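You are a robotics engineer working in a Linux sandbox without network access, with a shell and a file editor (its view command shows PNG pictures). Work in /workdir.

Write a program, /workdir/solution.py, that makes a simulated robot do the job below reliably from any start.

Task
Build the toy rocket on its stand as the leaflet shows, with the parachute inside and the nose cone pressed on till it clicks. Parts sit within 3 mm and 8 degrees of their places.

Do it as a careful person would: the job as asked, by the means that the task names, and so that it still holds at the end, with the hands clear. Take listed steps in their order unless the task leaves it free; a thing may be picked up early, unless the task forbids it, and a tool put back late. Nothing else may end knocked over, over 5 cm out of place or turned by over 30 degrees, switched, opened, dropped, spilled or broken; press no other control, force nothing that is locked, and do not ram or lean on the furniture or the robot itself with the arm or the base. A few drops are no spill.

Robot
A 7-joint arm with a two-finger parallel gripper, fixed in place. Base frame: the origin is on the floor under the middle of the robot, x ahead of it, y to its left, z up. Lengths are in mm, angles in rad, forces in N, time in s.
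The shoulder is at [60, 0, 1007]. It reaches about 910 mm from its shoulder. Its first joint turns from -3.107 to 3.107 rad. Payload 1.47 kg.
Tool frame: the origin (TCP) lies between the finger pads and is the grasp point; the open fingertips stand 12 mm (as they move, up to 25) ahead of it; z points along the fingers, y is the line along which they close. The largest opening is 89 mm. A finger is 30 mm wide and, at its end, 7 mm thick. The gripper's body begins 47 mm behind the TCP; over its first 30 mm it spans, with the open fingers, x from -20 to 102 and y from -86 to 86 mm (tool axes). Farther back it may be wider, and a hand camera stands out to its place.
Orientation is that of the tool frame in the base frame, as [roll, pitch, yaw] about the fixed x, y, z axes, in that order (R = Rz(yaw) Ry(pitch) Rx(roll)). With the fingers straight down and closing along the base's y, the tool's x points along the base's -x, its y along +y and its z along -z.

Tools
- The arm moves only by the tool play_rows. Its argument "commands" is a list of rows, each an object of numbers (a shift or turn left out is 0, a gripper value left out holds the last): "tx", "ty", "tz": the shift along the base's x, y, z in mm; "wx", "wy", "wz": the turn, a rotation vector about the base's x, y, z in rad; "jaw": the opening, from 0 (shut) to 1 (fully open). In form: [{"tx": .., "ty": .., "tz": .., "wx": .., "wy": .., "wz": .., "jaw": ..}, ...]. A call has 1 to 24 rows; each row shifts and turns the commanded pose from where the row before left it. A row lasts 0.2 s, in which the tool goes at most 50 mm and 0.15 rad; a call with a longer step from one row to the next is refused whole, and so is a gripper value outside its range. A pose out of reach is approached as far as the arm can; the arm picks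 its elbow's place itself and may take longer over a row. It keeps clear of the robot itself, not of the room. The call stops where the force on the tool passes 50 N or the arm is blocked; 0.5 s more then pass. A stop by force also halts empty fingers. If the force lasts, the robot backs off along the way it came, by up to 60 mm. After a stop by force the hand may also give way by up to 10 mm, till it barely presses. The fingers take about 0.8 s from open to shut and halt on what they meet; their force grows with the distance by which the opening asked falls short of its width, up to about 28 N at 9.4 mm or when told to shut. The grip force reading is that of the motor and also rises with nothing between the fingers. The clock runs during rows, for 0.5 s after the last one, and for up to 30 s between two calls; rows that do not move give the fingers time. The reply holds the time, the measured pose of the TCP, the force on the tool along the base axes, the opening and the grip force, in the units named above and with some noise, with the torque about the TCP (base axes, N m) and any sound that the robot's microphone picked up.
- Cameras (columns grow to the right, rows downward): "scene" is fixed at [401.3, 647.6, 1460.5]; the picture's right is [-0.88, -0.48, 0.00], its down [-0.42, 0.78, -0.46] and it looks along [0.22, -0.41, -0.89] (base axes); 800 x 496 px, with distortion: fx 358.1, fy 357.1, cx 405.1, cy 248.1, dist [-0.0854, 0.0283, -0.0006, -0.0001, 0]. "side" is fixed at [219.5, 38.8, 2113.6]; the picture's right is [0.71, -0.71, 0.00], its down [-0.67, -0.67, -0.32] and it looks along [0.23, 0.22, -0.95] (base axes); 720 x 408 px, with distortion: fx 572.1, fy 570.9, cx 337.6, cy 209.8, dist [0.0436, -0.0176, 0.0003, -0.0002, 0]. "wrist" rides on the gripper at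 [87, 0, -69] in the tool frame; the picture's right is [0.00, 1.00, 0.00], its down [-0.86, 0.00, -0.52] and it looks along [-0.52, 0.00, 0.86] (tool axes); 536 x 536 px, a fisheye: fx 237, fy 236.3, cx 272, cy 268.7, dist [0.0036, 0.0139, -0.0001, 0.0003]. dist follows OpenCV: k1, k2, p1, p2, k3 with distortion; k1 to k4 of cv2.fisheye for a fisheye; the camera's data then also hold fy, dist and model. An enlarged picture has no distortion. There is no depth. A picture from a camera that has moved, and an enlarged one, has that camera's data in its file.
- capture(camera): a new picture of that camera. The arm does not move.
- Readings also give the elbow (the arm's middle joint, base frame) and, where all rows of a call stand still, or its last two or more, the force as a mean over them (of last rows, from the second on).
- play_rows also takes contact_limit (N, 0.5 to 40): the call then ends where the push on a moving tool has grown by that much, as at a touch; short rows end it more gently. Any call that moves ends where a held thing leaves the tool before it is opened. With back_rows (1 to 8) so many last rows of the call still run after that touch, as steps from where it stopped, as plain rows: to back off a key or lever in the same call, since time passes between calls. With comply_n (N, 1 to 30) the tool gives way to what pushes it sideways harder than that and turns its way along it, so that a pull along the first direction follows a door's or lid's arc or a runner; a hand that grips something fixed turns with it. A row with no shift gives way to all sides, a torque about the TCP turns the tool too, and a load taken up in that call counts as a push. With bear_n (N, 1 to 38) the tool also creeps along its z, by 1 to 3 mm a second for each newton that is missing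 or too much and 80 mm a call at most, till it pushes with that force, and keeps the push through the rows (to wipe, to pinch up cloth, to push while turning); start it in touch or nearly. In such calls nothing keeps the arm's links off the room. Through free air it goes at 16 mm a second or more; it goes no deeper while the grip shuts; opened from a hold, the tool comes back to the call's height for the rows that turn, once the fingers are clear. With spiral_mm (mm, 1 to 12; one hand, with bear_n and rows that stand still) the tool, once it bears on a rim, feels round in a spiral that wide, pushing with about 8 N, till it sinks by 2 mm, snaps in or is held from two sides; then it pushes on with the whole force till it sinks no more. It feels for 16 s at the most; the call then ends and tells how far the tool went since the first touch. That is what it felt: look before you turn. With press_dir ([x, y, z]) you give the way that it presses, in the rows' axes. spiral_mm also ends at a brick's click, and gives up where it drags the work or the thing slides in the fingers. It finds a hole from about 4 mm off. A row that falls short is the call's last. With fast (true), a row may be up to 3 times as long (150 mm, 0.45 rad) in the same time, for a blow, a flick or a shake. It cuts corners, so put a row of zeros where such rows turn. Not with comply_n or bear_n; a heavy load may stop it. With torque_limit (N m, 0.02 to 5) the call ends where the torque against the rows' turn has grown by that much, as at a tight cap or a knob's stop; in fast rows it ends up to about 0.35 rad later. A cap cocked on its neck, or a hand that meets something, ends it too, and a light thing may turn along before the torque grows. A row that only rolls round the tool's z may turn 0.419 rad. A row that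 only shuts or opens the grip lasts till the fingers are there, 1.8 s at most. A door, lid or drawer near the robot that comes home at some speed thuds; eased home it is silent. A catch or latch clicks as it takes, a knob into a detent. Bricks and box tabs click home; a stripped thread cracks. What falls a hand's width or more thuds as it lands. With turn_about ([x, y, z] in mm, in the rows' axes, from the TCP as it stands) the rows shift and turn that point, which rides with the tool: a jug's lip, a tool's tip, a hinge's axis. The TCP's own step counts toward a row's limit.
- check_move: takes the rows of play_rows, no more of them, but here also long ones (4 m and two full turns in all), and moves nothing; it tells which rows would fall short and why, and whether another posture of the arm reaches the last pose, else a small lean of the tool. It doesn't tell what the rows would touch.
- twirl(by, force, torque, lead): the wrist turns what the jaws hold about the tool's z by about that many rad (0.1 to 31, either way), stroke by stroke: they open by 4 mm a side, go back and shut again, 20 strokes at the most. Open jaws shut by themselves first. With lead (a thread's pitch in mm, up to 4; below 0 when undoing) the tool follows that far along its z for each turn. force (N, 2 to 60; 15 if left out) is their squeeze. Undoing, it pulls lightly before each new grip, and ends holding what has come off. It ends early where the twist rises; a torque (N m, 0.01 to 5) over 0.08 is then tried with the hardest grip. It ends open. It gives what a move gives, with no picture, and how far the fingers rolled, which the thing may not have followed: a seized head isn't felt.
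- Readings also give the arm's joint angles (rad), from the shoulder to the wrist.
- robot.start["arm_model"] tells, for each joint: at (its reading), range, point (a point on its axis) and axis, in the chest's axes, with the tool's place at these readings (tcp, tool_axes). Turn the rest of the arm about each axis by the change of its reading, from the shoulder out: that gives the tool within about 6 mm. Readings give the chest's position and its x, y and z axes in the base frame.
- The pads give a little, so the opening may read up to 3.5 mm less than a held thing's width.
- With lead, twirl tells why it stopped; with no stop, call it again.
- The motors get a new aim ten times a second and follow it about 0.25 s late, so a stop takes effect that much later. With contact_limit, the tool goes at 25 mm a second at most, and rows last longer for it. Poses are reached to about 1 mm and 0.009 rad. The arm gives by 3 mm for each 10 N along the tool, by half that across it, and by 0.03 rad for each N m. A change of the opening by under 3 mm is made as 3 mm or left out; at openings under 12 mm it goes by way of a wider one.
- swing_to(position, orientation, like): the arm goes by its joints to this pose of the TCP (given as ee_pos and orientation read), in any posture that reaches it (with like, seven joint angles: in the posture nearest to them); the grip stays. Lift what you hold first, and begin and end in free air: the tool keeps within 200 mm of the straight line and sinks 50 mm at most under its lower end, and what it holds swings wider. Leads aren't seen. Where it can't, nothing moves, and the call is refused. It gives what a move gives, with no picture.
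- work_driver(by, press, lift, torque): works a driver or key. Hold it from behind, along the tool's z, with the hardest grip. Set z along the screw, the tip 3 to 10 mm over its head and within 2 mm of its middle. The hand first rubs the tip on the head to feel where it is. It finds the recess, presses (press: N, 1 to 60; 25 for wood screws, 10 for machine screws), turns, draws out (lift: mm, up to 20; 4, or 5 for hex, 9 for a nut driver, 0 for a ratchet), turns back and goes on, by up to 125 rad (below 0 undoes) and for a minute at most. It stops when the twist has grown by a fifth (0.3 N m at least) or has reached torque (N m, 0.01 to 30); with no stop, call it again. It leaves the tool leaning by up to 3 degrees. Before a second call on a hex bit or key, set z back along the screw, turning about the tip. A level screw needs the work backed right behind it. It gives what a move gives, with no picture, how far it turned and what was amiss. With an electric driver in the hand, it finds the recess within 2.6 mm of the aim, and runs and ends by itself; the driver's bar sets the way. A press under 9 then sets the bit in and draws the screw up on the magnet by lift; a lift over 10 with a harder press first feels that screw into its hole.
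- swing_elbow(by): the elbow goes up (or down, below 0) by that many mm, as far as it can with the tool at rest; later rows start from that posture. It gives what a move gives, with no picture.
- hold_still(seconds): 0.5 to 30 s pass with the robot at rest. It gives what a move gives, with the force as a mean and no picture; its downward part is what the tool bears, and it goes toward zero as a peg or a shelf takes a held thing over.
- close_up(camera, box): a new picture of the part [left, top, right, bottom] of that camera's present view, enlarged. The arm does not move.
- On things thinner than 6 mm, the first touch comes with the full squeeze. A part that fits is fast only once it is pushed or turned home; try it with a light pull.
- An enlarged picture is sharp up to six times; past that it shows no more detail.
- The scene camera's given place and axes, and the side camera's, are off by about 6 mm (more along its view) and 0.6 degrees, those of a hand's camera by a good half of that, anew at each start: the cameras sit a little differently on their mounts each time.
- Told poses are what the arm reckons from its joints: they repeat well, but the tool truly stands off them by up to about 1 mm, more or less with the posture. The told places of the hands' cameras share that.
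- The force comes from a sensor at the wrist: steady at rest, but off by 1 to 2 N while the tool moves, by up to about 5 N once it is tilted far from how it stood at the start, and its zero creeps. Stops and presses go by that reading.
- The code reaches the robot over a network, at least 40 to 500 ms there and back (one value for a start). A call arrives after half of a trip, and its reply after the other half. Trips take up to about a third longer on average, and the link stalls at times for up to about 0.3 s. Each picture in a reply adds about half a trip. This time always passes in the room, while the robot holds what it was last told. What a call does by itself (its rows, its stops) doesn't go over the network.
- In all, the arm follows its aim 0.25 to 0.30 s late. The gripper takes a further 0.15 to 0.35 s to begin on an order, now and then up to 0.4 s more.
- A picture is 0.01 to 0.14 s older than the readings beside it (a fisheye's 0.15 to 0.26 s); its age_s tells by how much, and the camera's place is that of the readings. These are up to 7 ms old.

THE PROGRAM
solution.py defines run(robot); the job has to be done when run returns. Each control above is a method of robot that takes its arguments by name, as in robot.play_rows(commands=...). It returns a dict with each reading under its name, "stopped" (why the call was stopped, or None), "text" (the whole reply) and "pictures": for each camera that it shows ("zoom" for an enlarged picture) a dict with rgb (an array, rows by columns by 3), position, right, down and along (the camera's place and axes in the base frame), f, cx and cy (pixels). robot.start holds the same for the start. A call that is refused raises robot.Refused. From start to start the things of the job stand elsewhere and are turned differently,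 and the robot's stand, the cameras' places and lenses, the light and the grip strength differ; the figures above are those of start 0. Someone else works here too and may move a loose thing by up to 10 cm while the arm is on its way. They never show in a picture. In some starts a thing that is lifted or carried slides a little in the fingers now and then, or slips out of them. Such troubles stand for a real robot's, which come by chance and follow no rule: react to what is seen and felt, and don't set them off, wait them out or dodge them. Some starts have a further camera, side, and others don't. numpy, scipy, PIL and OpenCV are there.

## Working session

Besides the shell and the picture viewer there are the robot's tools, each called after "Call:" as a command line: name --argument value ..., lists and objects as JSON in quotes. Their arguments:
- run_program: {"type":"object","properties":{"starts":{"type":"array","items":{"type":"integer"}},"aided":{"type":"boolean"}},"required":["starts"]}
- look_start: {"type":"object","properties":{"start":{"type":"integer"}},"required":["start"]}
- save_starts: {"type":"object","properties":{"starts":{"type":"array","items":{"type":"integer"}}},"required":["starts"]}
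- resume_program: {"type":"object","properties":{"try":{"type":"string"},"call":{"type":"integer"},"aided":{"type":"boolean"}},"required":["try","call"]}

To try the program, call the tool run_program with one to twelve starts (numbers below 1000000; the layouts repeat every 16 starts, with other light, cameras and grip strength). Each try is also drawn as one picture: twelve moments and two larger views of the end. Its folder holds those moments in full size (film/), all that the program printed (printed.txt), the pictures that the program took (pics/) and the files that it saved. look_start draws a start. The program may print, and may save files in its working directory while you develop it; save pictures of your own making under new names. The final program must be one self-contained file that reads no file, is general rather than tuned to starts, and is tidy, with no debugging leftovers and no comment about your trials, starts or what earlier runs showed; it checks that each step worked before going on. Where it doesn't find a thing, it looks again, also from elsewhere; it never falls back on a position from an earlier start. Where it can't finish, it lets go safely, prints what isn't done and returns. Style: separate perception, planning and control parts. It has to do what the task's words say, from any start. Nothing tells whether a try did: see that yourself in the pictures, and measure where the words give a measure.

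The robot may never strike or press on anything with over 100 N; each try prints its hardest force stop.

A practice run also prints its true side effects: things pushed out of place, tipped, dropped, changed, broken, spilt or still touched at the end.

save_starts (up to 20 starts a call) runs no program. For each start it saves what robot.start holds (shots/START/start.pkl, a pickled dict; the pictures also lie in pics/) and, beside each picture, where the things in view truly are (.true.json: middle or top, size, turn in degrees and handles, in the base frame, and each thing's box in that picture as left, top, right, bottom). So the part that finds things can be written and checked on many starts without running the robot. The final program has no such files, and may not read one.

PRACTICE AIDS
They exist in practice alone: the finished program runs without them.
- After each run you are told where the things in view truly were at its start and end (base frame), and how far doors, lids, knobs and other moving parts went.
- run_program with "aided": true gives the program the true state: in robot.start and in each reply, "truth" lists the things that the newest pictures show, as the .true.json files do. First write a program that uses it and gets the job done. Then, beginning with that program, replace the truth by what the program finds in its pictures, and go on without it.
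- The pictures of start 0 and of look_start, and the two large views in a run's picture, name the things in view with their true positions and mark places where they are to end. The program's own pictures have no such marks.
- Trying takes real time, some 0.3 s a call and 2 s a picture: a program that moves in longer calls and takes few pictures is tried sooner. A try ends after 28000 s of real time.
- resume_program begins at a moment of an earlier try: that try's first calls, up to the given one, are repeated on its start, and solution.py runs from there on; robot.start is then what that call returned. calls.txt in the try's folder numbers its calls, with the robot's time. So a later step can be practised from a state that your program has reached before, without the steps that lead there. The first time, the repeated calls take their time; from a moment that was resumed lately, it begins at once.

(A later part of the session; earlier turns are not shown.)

```bash
cd /workdir && cat dev/x_dbg.py dev/ed.py dev/build.sh dev/sm.sh; cat dev/dry.py; cat dev/dryall.sh; cat dev/t_held.py; cat dev/ov.py; ls dev; ls runs | tail -30
```

```text
# ---- development wrappers
import pickle as _pk, time as _time, traceback as _tb
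_LOG=open('trace.txt','w'); _N=[0]; _DEPTH=[0]; _CALLS=[0]
def _t(*a): _LOG.write(' '.join(str(x) for x in a)+'\n'); _LOG.flush()
_print=print
def print(*a):
    _t('PRINT',*a)
    if str(a[0])[:1].isupper(): _print(*a)
def _r(v,n=1): return np.round(np.asarray(v,float),n).tolist()
def _overlay(tag,sightings,pose):
    s=sightings[0]; im=s.picture.rgb[:,:,::-1].copy()
    im=(255*(im/255.)**0.7).astype(np.uint8)
    _,px,_=s.edges(pose)
    for u in px: cv2.circle(im,(int(u[0]*8),int(u[1]*8)),6,(0,255,0),-1,cv2.LINE_AA,3)
    cv2.putText(im,tag,(5,18),0,0.55,(0,255,255),2)
    _N[0]+=1; cv2.imwrite(f'o{_N[0]:03d}.jpg',im); return f'o{_N[0]:03d}'
_fr=fit_resting
def fit_resting(part,pose,picture,screens,reach,rough):
    t=_time.time(); p,sh=_fr(part,pose,picture,screens,reach,rough)
    n=_overlay(f'{part.name} {sh:.2f}',[Sighting(part.shape,picture,screens)],p) if reach>2 else ''
    if n: _pk.dump(dict(kind='rest',part=part.name,pose=(pose.R,pose.p),out=(p.R,p.p),data=picture.data,cam=(picture.pose.R,picture.pose.p),screens=list(screens),reach=reach,rough=rough),open(n+'.pkl','wb'))
    _t('  fit',n,part.name,'share %.2f'%sh,'at',_r(p.p),'yaw %.1f'%math.degrees(p.yaw),'axis',_r(p.axis,3),'moved',_r(p.p-pose.p))
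    return p,sh
_fh=fit_held
def fit_held(part,offset,picture,width,down):
    p,sh=_fh(part,offset,picture,width,down)
    n=_overlay(f'held {part.name} {sh:.2f}',[Sighting(part.shape,picture,[hand_shape(width).faces])],p)
    d=p@offset.inv()
    _pk.dump(dict(kind='held',part=part.name,pose=(offset.R,offset.p),out=(p.R,p.p),data=picture.data,cam=(picture.pose.R,picture.pose.p),width=width,down=down),open(n+'.pkl','wb'))
    _t('  held',n,part.name,'share %.2f'%sh,'slid',_r(d.p,2),'turn',_r(turn_vector(d.R),3))
    return p,sh
_call=Arm.call
def _call2(self,control,**k):
    try: st=_call(self,control,**k)
    except Trouble as e: _t('REFUSED',e); raise
    r=self.reading; _CALLS[0]+=1
    o={a:b for a,b in k.items() if a not in('commands','like','position','orientation')}
    rows=k.get('commands',[]); tot=[sum(x.get(a,0) for x in rows) for a in ('tx','ty','tz')]
    extra=[l for l in r['text'].split('\n') if ':' not in l or l.split(':')[0] not in ('t','ee_pos','orientation','ft_force','ft_torque','width','finger_force','joint angles','elbow','chest position','chest axes','mean force',"joints allow a turn about the tool's z of")]
    _t(f"#{_CALLS[0]} t{r['t']:.0f}",control[:9],len(rows),_r(tot),o or '',[x['jaw'] for x in rows if 'jaw' in x][:1] or '','->',_r(r['ee_pos']),'F',_r(self.force),'w',r['width'],'q',_r(r['joint angles'],1),'|',' '.join(extra)[:260])
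    return st
Arm.call=_call2
for _n in ('whole','close'):
    def _w(f):
        def g(self,*a,**k):
            r=f(self,*a,**k); _CALLS[0]+=1; return r
        return g
    setattr(Eyes,_n,_w(getattr(Eyes,_n)))
_fht=fit_height
def fit_height(part,seat,depth,picture,screens):
    h,sh=_fht(part,seat,depth,picture,screens)
    n=_overlay(f'height {part.name} {h:.1f} {sh:.2f}',[Sighting(part.shape,picture,screens)],seat.shifted(UP*h))
    _pk.dump(dict(kind='height',part=part.name,pose=(seat.R,seat.p),out=(seat.R,seat.p+UP*h),data=picture.data,cam=(picture.pose.R,picture.pose.p),screens=list(screens),depth=depth),open(n+'.pkl','wb'))
    _t('  height',n,part.name,'%.1f share %.2f'%(h,sh)); return h,sh
_ov=Scout.overview
def _ov2(self):
    v=_ov(self); _N[0]+=1; n=f'o{_N[0]:03d}'; cv2.imwrite(n+'.jpg',v.picture.rgb[:,:,::-1])
    _pk.dump(dict(kind='view',data=v.picture.data,cam=(v.picture.pose.R,v.picture.pose.p),open=v.open,things=[(t.part.name,t.pose.R,t.pose.p) for t in self.bench.things()],table=self.bench.table and self.bench.table.corners),open(n+'.pkl','wb'))
    _t('  view',n,*['%s %.2f/%.1f'%(t.part.name[:5],*Evidence(t.part,[v],self.bench.things(t)).score(t.pose)) for t in self.bench.things(self.bench.leaflet) if t.base is None and math.hypot(*(t.centre-v.picture.pose.p)[:2])<330]); return v
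Scout.overview=_ov2
_se=Evidence.search
def _se2(self,table):
    r=_se(self,table); _t('  search',self.part.name,*['%.2f%s%s'%(s,'U' if p.axis[2]>.9 else 'L',_r(p(self.part.centre)[:2],0)) for s,p in r[:3]]); return r
Evidence.search=_se2
_sw=Arm.swing
def _sw2(self,pose,joints):
    r=_sw(self,pose,joints)
    if np.abs(self.joints-joints).max()>0.15: _t('  swing wanted',_r(joints),'got',_r(self.joints))
    return r
Arm.swing=_sw2
for _c in (Builder,Fitter,Scout,Mover):
  for _n,_f in list(vars(_c).items()):
    if _n in ('advance','place_stand','secure','fetch','pick','insert','push_home','put_down','inspect','locate','survey','travel','prepare','check_rocket','tidy'):
        def _w(f,n):
            def g(self,*a,**k):
                _t('>>',n,*[(x[0] if isinstance(x,list) and x else x).part.name for x in a if isinstance(x[0] if isinstance(x,list) and x else x,Thing)])
                return f(self,*a,**k)
            return g
        setattr(_c,_n,_w(_f,_n))
def rep(f,a,b):
    s=open('/workdir/dev/src/'+f).read(); assert s.count(a)==1,(f,s.count(a),a); open('/workdir/dev/src/'+f,'w').write(s.replace(a,b))
def between(f,a,b,new):
    """replace from the start of a up to (not including) b"""
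    s=open('/workdir/dev/src/'+f).read(); assert s.count(a)==1,(f,s.count(a),a); i=s.index(a); j=s.index(b,i+1) if b else len(s)
    open('/workdir/dev/src/'+f,'w').write(s[:i]+new+s[j:])
#!/bin/bash
# usage: build.sh [extra file appended after the sources]
cd /workdir/dev; cat src/*.py $1 > /workdir/solution.py; python3 -m py_compile /workdir/solution.py
python3 /workdir/dev/sm.py "$@" | sed 's/{Trying again: \(there is no way to grip\)[^}]*}/NG/g; s/; the commanded pose is now the measured one//g; s/Trying again: //g; s/the held thing left the tool/LEFT/g; s/<#[0-9]* heard: snap>/SNAP/g; s/  */ /g' | cut -c1-${W:-1100}
"""kinematic dry run of the whole job: dry.py STARTS... (perception and touch are faked)"""
import sys,pickle,time,traceback
sys.path.insert(0,'/workdir')
import solution as S
from solution import *
WORLDS=pickle.load(open('/workdir/dev/worlds.pkl','rb'))
class Fake:
    class Refused(Exception): pass
    def __init__(s,n):
        s.start=pickle.load(open(f'/workdir/shots/{n%16}/start.pkl','rb')); s.K=Kinematics(s.start)
        s.q=np.array(s.start['joint angles']); s.pose=s.K.forward(s.q)[0]; s.w=88.8; s.n=0; s.thick=0; s.log=[]
        s.pose=Pose(Rotation.from_euler('xyz',s.start['orientation']).as_matrix(),s.start['ee_pos'])
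    def reply(s,text='snap'):
        s.n+=1
        return {'ee_pos':s.pose.p.tolist(),'orientation':Rotation.from_matrix(s.pose.R).as_euler('xyz').tolist(),'joint angles':s.q.tolist(),'width':s.w,'ft_force':[0,0,0],'text':text,'stopped':None}
    def play_rows(s,commands,**k):
        for r in commands:
            s.pose=Pose(turn([r.get(a,0) for a in('wx','wy','wz')])@s.pose.R,s.pose.p+[r.get(a,0) for a in('tx','ty','tz')])
            if 'jaw' in r: s.w=r['jaw']*88.8 or s.thick
            s.q,m=s.K.solve(s.pose,s.q)
            if m>4: s.log.append('REACH'); return s.reply('out of reach')
        return s.reply()
    def swing_to(s,position,orientation,like):
        s.pose=Pose(Rotation.from_euler('xyz',orientation).as_matrix(),position); s.q=np.array(like); return s.reply()
    def hold_still(s,seconds): return s.reply()
def setup(n,change=None):
    robot=Fake(n); B=Builder(robot); b=B.bench; W=WORLDS[n%16]
    def survey():
        b.table=TableTop.__new__(TableTop); b.table.corners=W['table']; fins=iter(b.fins)
        for name,R,p in W['things']:
            t=next(fins) if name=='fin' else [t for t in vars(b).values() if isinstance(t,Thing) and t.part.name==name][0]
            t.pose,t.slack=Pose(R,p),(10 if name=='leaflet' else 8)
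            if name=='fin': t.base=b.holder
        if change: change(B)
        mid=azimuth(np.r_[W['table'].mean(0),0]); B.scout.stations=[B.scout.station(mid+k) for k in(.45,0,-.45)]
        st=B.scout.stations[2]; B.arm.swing(st,robot.K.posture(st))
    B.scout.survey=survey
    def measure(t,*a,**k):
        for o in b.family(t): o.slack=1.0
        return True
    B.scout.measure=measure; B.scout.review=lambda:[]; B.scout.check_grip=lambda *a:None
    B.scout.sight=lambda base,place:(base.pose@place if b.held.part.period else spun(base.pose@place,((base.pose@place).inv()@B.arm.pose@b.offset).yaw))@b.offset.inv()
    def height(t):
        if t.part is PARACHUTE: t.pose=t.base.pose@t.place
        return t.pose.p[2]-(t.base.pose@t.place).p[2]
    B.scout.height_over_seat=height
    B.fitter.thread_fin=lambda *a:None
    def lower(point,floor,*a,**k):
        B.mover.slide(raised(B.arm.aim,floor-B.arm.pose(point)[2]),6); return 0
    B.fitter.lower=lower
    pick=B.fitter.pick
    def pick2(t,g):
        robot.thick=g.width if hasattr(g,'width') else FITTINGS[t.part].thickness; a=t.pose@g.open
        robot.log.append(f"{t.part.name[:4]}{('b' if g.shut.R[0,0]<0 else 'T') if t.part is FIN else ''} {np.degrees(lean_of(a)):.0f}/{np.degrees(lean_of(g.shut)):.0f}"); return pick(t,g)
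    B.fitter.pick=pick2
    push=B.fitter.push_home
    def push2(t,m): robot.log.append('push'); return push(t,m)
    B.fitter.push_home=push2
    S.print=lambda *a:robot.log.append('{'+' '.join(map(str,a))+'}') if str(a[0])[0].isupper() else None
    return robot,B
def go(n,change=None):
    robot,B=setup(n,change); t=time.time()
    try: B.build()
    except Trouble as e: robot.log.append('FAIL')
    except Exception: robot.log.append(traceback.format_exc())
    log=[x for k,x in enumerate(robot.log) if k==0 or x!=robot.log[k-1] or x[0]!='{']
    print(n,' '.join(log),f'| {robot.n} calls {time.time()-t:.0f}s',flush=True); return B
if __name__=='__main__':
    for n in map(int,sys.argv[1:]): go(n)
cd /workdir/dev
(python3 ${1:-dry.py} 0 1 2 3 4 5 6 7 > /tmp/a.txt 2>&1 &  python3 ${1:-dry.py} 8 9 10 11 12 13 14 15 > /tmp/b.txt 2>&1; wait); cat /tmp/a.txt /tmp/b.txt | cut -c1-${W:-330}
import sys,glob,pickle,time
from ovz import *
PARTS={p.name:p for p in (TAIL,FIN,TUBE,PARACHUTE,NOSE)}
rng=np.random.default_rng(0)
for f in sorted(glob.glob('/workdir/runs/019_*/o*.pkl')):
    d=pickle.load(open(f,'rb'))
    if d['kind']!='held' or (len(sys.argv)>1 and not any(a in f for a in sys.argv[1:])): continue
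    part=PARTS[d['part']]; pic=Picture(d['data'],Pose(*d['cam'])); out=Pose(*d['out']); pose=Pose(*d['pose']); down=-pose.axis
    o=[]
    for k in range(3):
        g=pose if k==0 else out.shifted(-down*rng.uniform(3,25)).turned(turn([0,rng.uniform(-.15,.15)*(k-1),0]),UP*8)
        t=time.time(); p,sh=fit_held(part,g,pic,d['width'],down); e=out.inv()@p
        o.append(f"{sh:.2f} {np.round(e.p,1).tolist()} {angle_between(e.axis,UP):.2f}")
    print(f[-10:-4],part.name[:4],'T' if pose.R[0,0]>0 else 'b',' | '.join(o),'%.1fs'%(time.time()-t))
import sys,cv2,glob
from mont import mont
d=glob.glob(f'/workdir/runs/{sys.argv[1]}*')[0]
fs=[f'{d}/o{int(n):03d}.jpg' for n in sys.argv[2:]] or sorted(glob.glob(d+'/o*.jpg'))
ims=[cv2.imread(f) for f in fs]
mont(ims,min(3,len(ims)) if len(ims)<10 else 4,'/workdir/view/m.png')
base0.py
build.sh
chk_hand.py
data.py
dry.py
dryall.sh
ed.py
m1.pkl
m1.py
m2.pkl
m2.py
m3.pkl
m3.py
m4.py
m5.py
metro.py
mkworld.py
mont.py
ov.py
ovz.py
sm.py
sm.sh
src
t_cal.py
t_col.py
t_fin.py
t_find.py
t_held.py
t_leaf.py
t_plan.py
tr.sh
trace.txt
truth.py
worlds.pkl
x_collect.py
x_dbg.py
x_none.py
009_start27
009_start28
009_start29
009_start30
009_start31
010_start1
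011_start1
012_start1
013_start1
014_start1
015_start1
016_start1
017_start2
018_start2
019_start0
019_start3
019_start4
019_start9
020_start1
020_start10
020_start11
020_start12
020_start13
020_start14
020_start15
020_start5
020_start6
020_start7
020_start8
020_start9
```

```bash
cd /workdir && sed -n 172,182p dev/src/20_parts.py; ls runs/020_start6 | head -20; ls runs/020_start6 | wc -l; ls shots | head -30
```

```text
def fingertip(width):
    return 23.2 - finger_setback(width)


def hand_shape(width):
    """The fingers' outline and the faces of the hand that block the camera's view (tool frame)."""
    shape, back = Shape(), finger_setback(width)
    for side in (-1, 1):
        finger = Pose(np.diag([1, side, 1]), (0, side * width / 2, -back))
calls.txt
film
film.png
o001.jpg
o001.pkl
o002.jpg
o002.pkl
o003.jpg
o003.pkl
o004.jpg
o004.pkl
o005.jpg
o005.pkl
o006.jpg
o006.pkl
o007.jpg
o007.pkl
o008.jpg
o008.pkl
o009.jpg
139
0
1
10
11
12
13
14
15
2
3
4
5
6
7
8
9
```

```bash
cd /workdir && W=1500 bash dev/sm.sh 020 6 9 13; cat dev/sm.py; cat dev/truth.py; cat dev/ovz.py; cat dev/mont.py
```

```text
020_start6 | tail: L0.2 F7/3 h0.2 | fin: n6 L-1.0 F8/5 h-0.6 | fin: HELD o025 0.97 [1.3, -0.0, 2.7] [-0.0, -0.11, -0.0] {the fin has slid in the fingers} | fin: n7 L-1.2 F6/3 h-0.9 | fin: n7 L-0.8 F7/2 h-0.9 | fin: <#175 heard: thud stopped in row 7: LEFT> {the fin slipped out of the fingers} | fin: FIT o042 fin 0.40 {the fin is not where it was} | fin: {>> locate fin} NG | fin: NG | fin: NG | fin: NG | fin: NG | fin: NG {Not done: there is no way to grip the fin}
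020_start9 | tail: L0.2 F6/2 h0.0 | fin: <#56 heard: thud stopped in row 13: LEFT> {the fin slipped out of the fingers} | fin: HELD o021 0.92 [0.6, -0.1, 1.5] [-0.0, -0.06, -0.0] n6 L0.5 F7/4 h-0.8 | fin: n7 L1.6/1 F0/0 h0.1 PL-1.8 F10/3 h1.5 | fin: FIT o035 fin 0.39 {the fin is not where it was} | fin: FIT o038 fin 0.30 {the fin is not where it was} | fin: FIT o041 fin 0.31 {the fin is not where it was} | fin: FIT o044 fin 0.32 {the fin is not where it was} | fin: HELD o048 0.81 [-2.6, 0.1, -0.4] [0.0, 0.07, 0.0] n6 L1.1 F6/2 h0.1 | fin: FIT o054 fin 0.33 {the fin is not where it was} | fin: FIT o057 fin 0.39 {the fin is not where it was} | fin: FIT o060 fin 0.36 {the fin is not where it was} | fin: {>> locate fin} NG | fin: NG | fin: FIT o071 fin 0.41 {the fin is not where it was} | fin: FIT o074 fin 0.36 {the fin is not where it was} | fin: FIT o077 fin 0.39 {the fin is not where it was} {Not done: the fin is not where it was}
020_start13 | tail: L-0.1 F6/2 h-0.4 | fin: <#57 heard: thud stopped in row 11: LEFT> {the fin slipped out of the fingers} | fin: {>> locate fin} {>> locate nose cone} n6 L-0.0 F6/3 h-0.3 | fin: n14 L-1.1 F6/2 h-0.4 | fin: <#159 heard: thud stopped in row 5: LEFT> {the fin slipped out of the fingers} | fin: {>> locate fin} FIT o041 fin 0.41 FIT o043 fin 0.30 NG | fin: NG | fin: NG | fin: NG | fin: NG | fin: {>> locate fin} NG | fin: NG {Not done: there is no way to grip the fin}
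"""compact summary of runs: sm.py RUN"""
import sys,glob,re,ast
import numpy as np
for d in sorted(glob.glob(f'/workdir/runs/{sys.argv[1]}_start*'),key=lambda d:int(d.split('start')[-1])):
    if len(sys.argv)>2 and d.split('start')[-1] not in sys.argv[2:]: continue
    o=[];n=0;peak=0;lat=0
    try: L=open(d+'/trace.txt').read().split('\n')
    except FileNotFoundError: continue
    for l in L:
        if l.startswith('>> advance'): o.append('\n  '+l.split()[2][:4]+':'); n=0
        m=re.match(r'  held (o\d+) .* share ([\d.]+) slid (\[.*\]) turn (\[.*\])',l)
        if m:
            s=np.array(ast.literal_eval(m[3])); t=np.array(ast.literal_eval(m[4]))
            if np.linalg.norm(s)>2 or np.linalg.norm(t)>0.03 or float(m[2])<0.6: o.append(f'HELD {m[1]} {m[2]} {s.round(1).tolist()} {t.round(2).tolist()}')
        m=re.match(r'  fit (o\d+) (.*) share ([\d.]+) .* moved (\[.*\])',l)
        if m and float(m[3])<0.7: o.append(f'FIT {m[1]} {m[2][:4]} {m[3]}')
        m=re.match(r'  height (o\d+) .* (\S+) share (\S+)',l)
        if m: o.append(f'h{m[2]}'+(f'({m[1]} {m[3]})' if float(m[3])<0.65 else ''))
        if l.startswith('PRINT   inside'): n+=1
        if l.startswith('PRINT   press'):
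            f=[float(x) for x in l[l.index('[')+1:-1].split()]; peak=max(peak,f[2]); lat=max(lat,np.hypot(f[0],f[1]))
        m=re.match(r'PRINT [a-z].* left ([-\d.]+) (\S+) ?(\S*)',l)
        if m: o.append((f'n{n} ' if n else '')+('P' if 'pushed' in l else '')+f'L{float(m[1]):.1f}'+(f'/{float(m[3]):.0f}' if m[3] and float(m[3]) else '')+f' F{peak:.0f}/{lat:.0f}'); peak=lat=n=0
        elif re.match(r'PRINT [A-Z]',l) or l.startswith('REFUSED') or l.startswith('>> locate') or l.startswith('>> put_down'): o.append('{'+l.replace('PRINT ','')[:130]+'}')
        if l.startswith('#') and not l.endswith('| ') and 'force on the tool changed' not in l: o.append('<'+l.split()[0]+' '+l.split('| ')[-1][:110]+'>')
    t=' '.join(o)
    rows=t.split('\n'); rows=[r if re.search('[{<]|HELD|FIT',r) or k==0 else r.replace('\n','') for k,r in enumerate(rows)]
    print(d.split('/')[-1],re.sub(' +',' ',' |'.join(rows)))
import json,glob,numpy as np
def truth(s):
    out={}
    for f in glob.glob(f'/workdir/shots/{s%16}/pics/*.true.json'):
        for t in json.load(open(f))['things']:
            out[(t['name'],tuple(t['centre'][:2]))]=t
    return list(out.values())
if __name__=='__main__':
    import pickle
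    for s in range(16):
        st=pickle.load(open(f'/workdir/shots/{s}/start.pkl','rb'))
        T=truth(s); o=[]
        fins=[t for t in T if t['name']=='rocket fin']
        for t in T:
            if t['name']=='rocket fin': continue
            x,y=t['centre'][:2]
            o.append(f"{t['name'][:6] if t['name']!='rocket stand' else 'stand'}({np.hypot(x-60,y):.0f}@{np.degrees(np.arctan2(y,x-60)):.0f},y{t['yaw']:.0f})")
        c=np.mean([t['centre'][:2] for t in fins],0)
        print(s,' '.join(sorted(o)),f"fins{len(fins)}({np.hypot(c[0]-60,c[1]):.0f}@{np.degrees(np.arctan2(c[1],c[0]-60)):.0f},y{fins[0]['yaw']:.0f})", 'ee',st['ee_pos'],np.round(st['joint angles'],1), 'chest',st['chest position'])
import sys,cv2,glob,pickle,numpy as np
from mont import mont
src=''.join(open(f).read() for f in sorted(glob.glob('/workdir/dev/src/*.py'))); exec(src)
PARTS={p.name:p for p in (STAND,TAIL,FIN,TUBE,PARACHUTE,NOSE,HOLDER)}
def load(run,n):
    d=pickle.load(open(glob.glob(f'/workdir/runs/{run}*')[0]+f'/o{int(n):03d}.pkl','rb'))
    d['pic']=Picture(d['data'],Pose(*d['cam'])); d['P']=PARTS[d['part']]
    d['scr']=d['screens'] if 'screens' in d else [hand_shape(d['width']).faces]
    return d
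def draw(d,pose,box=None,k=3):
    im=(255*(d['pic'].rgb[:,:,::-1]/255.)**0.6).astype(np.uint8)
    _,px,_=Sighting(d['P'].shape,d['pic'],d['scr']).edges(pose)
    if box is None:
        c=(px.min(0)+px.max(0))/2; h=(px.max(0)-px.min(0)).max()/2+10; box=np.clip(np.r_[c-h,c+h],0,535).astype(int)
    im=im[box[1]:box[3],box[0]:box[2]]; k=760/max(im.shape[:2])
    im=cv2.resize(im,None,fx=k,fy=k,interpolation=cv2.INTER_CUBIC)
    for u in (px-box[:2]+0.5)*k-0.5: cv2.circle(im,(int(u[0]*8),int(u[1]*8)),8,(0,255,0),-1,cv2.LINE_AA,3)
    out=np.zeros((760,760,3),np.uint8); out[:im.shape[0],:im.shape[1]]=im[:760,:760]; return out
if __name__=='__main__':
    ims=[]
    for a in sys.argv[1:]:
        run,n=a.split(':'); d=load(run,n); ims.append(draw(d,Pose(*d['out'])))
    mont(ims,min(2,len(ims)),'/workdir/view/m.png')
import sys,pickle,cv2,numpy as np,re
def mont(ims,cols,out):
    h=max(i.shape[0] for i in ims); w=max(i.shape[1] for i in ims)
    ims=[cv2.copyMakeBorder(i,0,h-i.shape[0],0,w-i.shape[1],cv2.BORDER_CONSTANT) for i in ims]
    while len(ims)%cols: ims.append(np.zeros_like(ims[0]))
    cv2.imwrite(out,np.vstack([np.hstack(ims[j:j+cols]) for j in range(0,len(ims),cols)]))
if __name__=='__main__':
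    log=pickle.load(open(sys.argv[1]+'/log.pkl','rb'))
    ims=[]
    for e in log:
        if re.fullmatch(sys.argv[2],e['name']):
            im=e['pic']['rgb'][:,:,::-1].copy(); cv2.putText(im,e['name'],(5,20),0,0.6,(0,255,255),2); ims.append(im)
    mont(ims,int(sys.argv[3]) if len(sys.argv)>3 else 3,'/workdir/view/m.png')
```

View /workdir/runs/020_start13/film.png

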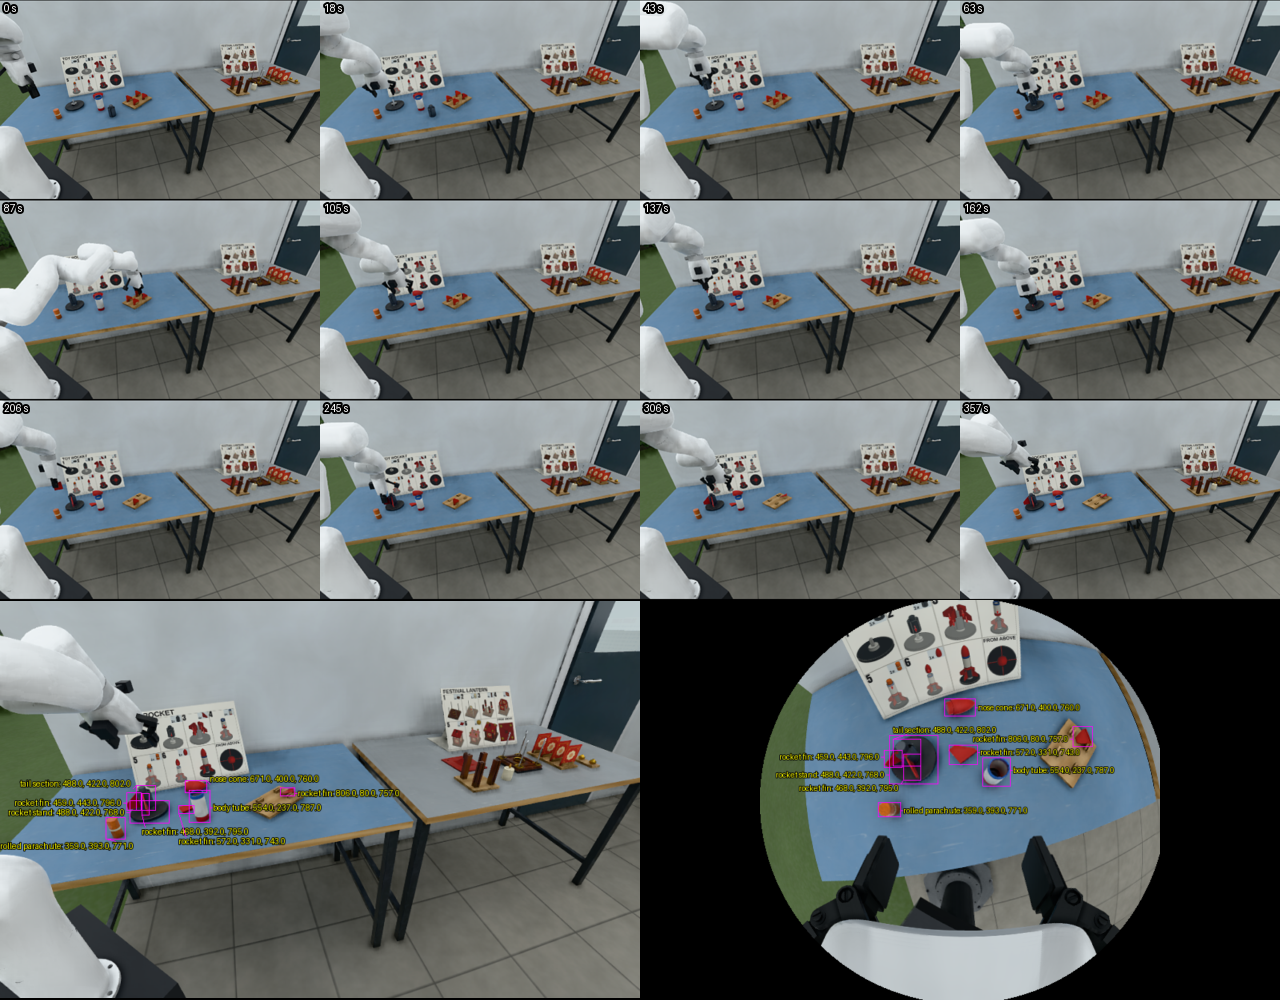

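```bash
cd /workdir/runs; for s in 6 8 9 13; do echo == $s; grep -n -B4 -A1 "left the tool" 020_start$s/trace.txt | grep -E "#[0-9]+" | sed 's/; the commanded pose is now the measured one//; s/ q \[[^]]*\]//' | cut -c1-200; done; cat 020_start6/printed.txt | head -30
```

```text
== 6
293-#173 t300 play_rows 6 [-0.0, -0.1, 30.0]   -> [687.3, 47.9, 825.4] F [0.2, 0.4, -0.5] w 2.8 | 
296-#174 t302 play_rows 6 [0.0, 0.0, 75.0]   -> [687.3, 47.7, 901.0] F [0.0, 0.3, -0.4] w 2.8 | 
297:#175 t304 play_rows 22 [-46.3, 137.2, 12.7]   -> [680.3, 81.1, 904.0] F [-0.1, -0.2, -0.2] w 0.0 | heard: thud stopped in row 7: the held thing left the tool
== 8
474-#289 t414 play_rows 1 [0.0, 0.0, 0.0]  [0.0] -> [382.5, 252.9, 772.3] F [-0.2, 0.0, 0.2] w 41.6 | 
475-#290 t416 play_rows 5 [-0.0, 0.0, 20.0]   -> [383.4, 253.2, 792.4] F [-0.2, 0.1, -0.2] w 41.6 | 
478:#291 t418 play_rows 6 [-0.0, 0.0, 75.0]   -> [383.1, 253.0, 867.9] F [0.0, -0.1, 0.1] w 30.4 | stopped in row 6: the held thing left the tool
== 9
93-#54 t94 play_rows 6 [-1.0, -0.5, 30.0]   -> [815.9, 0.4, 826.1] F [-0.1, -0.1, 0.6] w 2.8 | 
96-#55 t96 play_rows 6 [-20.0, -0.0, 75.0]   -> [795.5, 0.4, 900.9] F [0.1, 0.4, 0.6] w 2.8 | 
97:#56 t100 play_rows 19 [-251.7, 213.7, 23.9]   -> [627.6, 167.6, 914.9] F [-0.2, -0.1, 0.8] w 0.0 | heard: thud stopped in row 13: the held thing left the tool
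== 13
94-#55 t90 play_rows 6 [0.0, 0.0, 30.0]   -> [793.9, 114.6, 826.5] F [-0.1, 0.8, -0.3] w 2.9 | 
97-#56 t92 play_rows 6 [0.0, 0.0, 75.0]   -> [794.4, 114.8, 901.3] F [-0.2, 0.7, 0.0] w 2.9 | 
98:#57 t96 play_rows 20 [-339.1, 262.5, 23.6]   -> [625.4, 305.4, 914.5] F [-0.3, 0.4, -0.1] w 0.0 | heard: thud stopped in row 11: the held thing left the tool
271-#157 t274 play_rows 6 [0.0, 0.0, 30.0]   -> [710.1, 60.3, 822.4] F [0.0, 0.0, 0.1] w 2.9 | 
274-#158 t276 play_rows 6 [0.0, 0.0, 75.0]   -> [710.0, 60.5, 897.5] F [0.0, 0.1, 0.1] w 2.9 | 
275:#159 t278 play_rows 14 [-169.4, 324.2, 24.0]   -> [682.7, 158.7, 903.9] F [0.1, -0.4, 0.4] w 0.0 | heard: thud stopped in row 5: the held thing left the tool
Trying again: the fin has slid in the fingers
Trying again: the fin slipped out of the fingers
Trying again: the fin is not where it was
Trying again: there is no way to grip the fin
Trying again: there is no way to grip the fin
Trying again: there is no way to grip the fin
Trying again: there is no way to grip the fin
Trying again: there is no way to grip the fin
Trying again: there is no way to grip the fin
Not done: there is no way to grip the fin
```

```bash
cd /workdir/dev; python3 ov.py 020_start9 34 35 54; grep -n "o03[3-5]" ../runs/020_start9/trace.txt | cut -c1-200
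```

```text
245:  view o033 fin h 0.96/1.0 fin -0.03/0.2 stand 0.85/0.4
246:  fit o034 fin holder share 1.00 at [767.1, 23.1, 740.0] yaw -60.9 axis [0.001, -0.002, 1.0] moved [-0.7, -0.8, 0.2]
256:  fit o035 fin share 0.39 at [748.6, -15.1, 751.9] yaw -60.6 axis [-0.002, -0.004, 1.0] moved [0.2, -5.6, 0.0]
```

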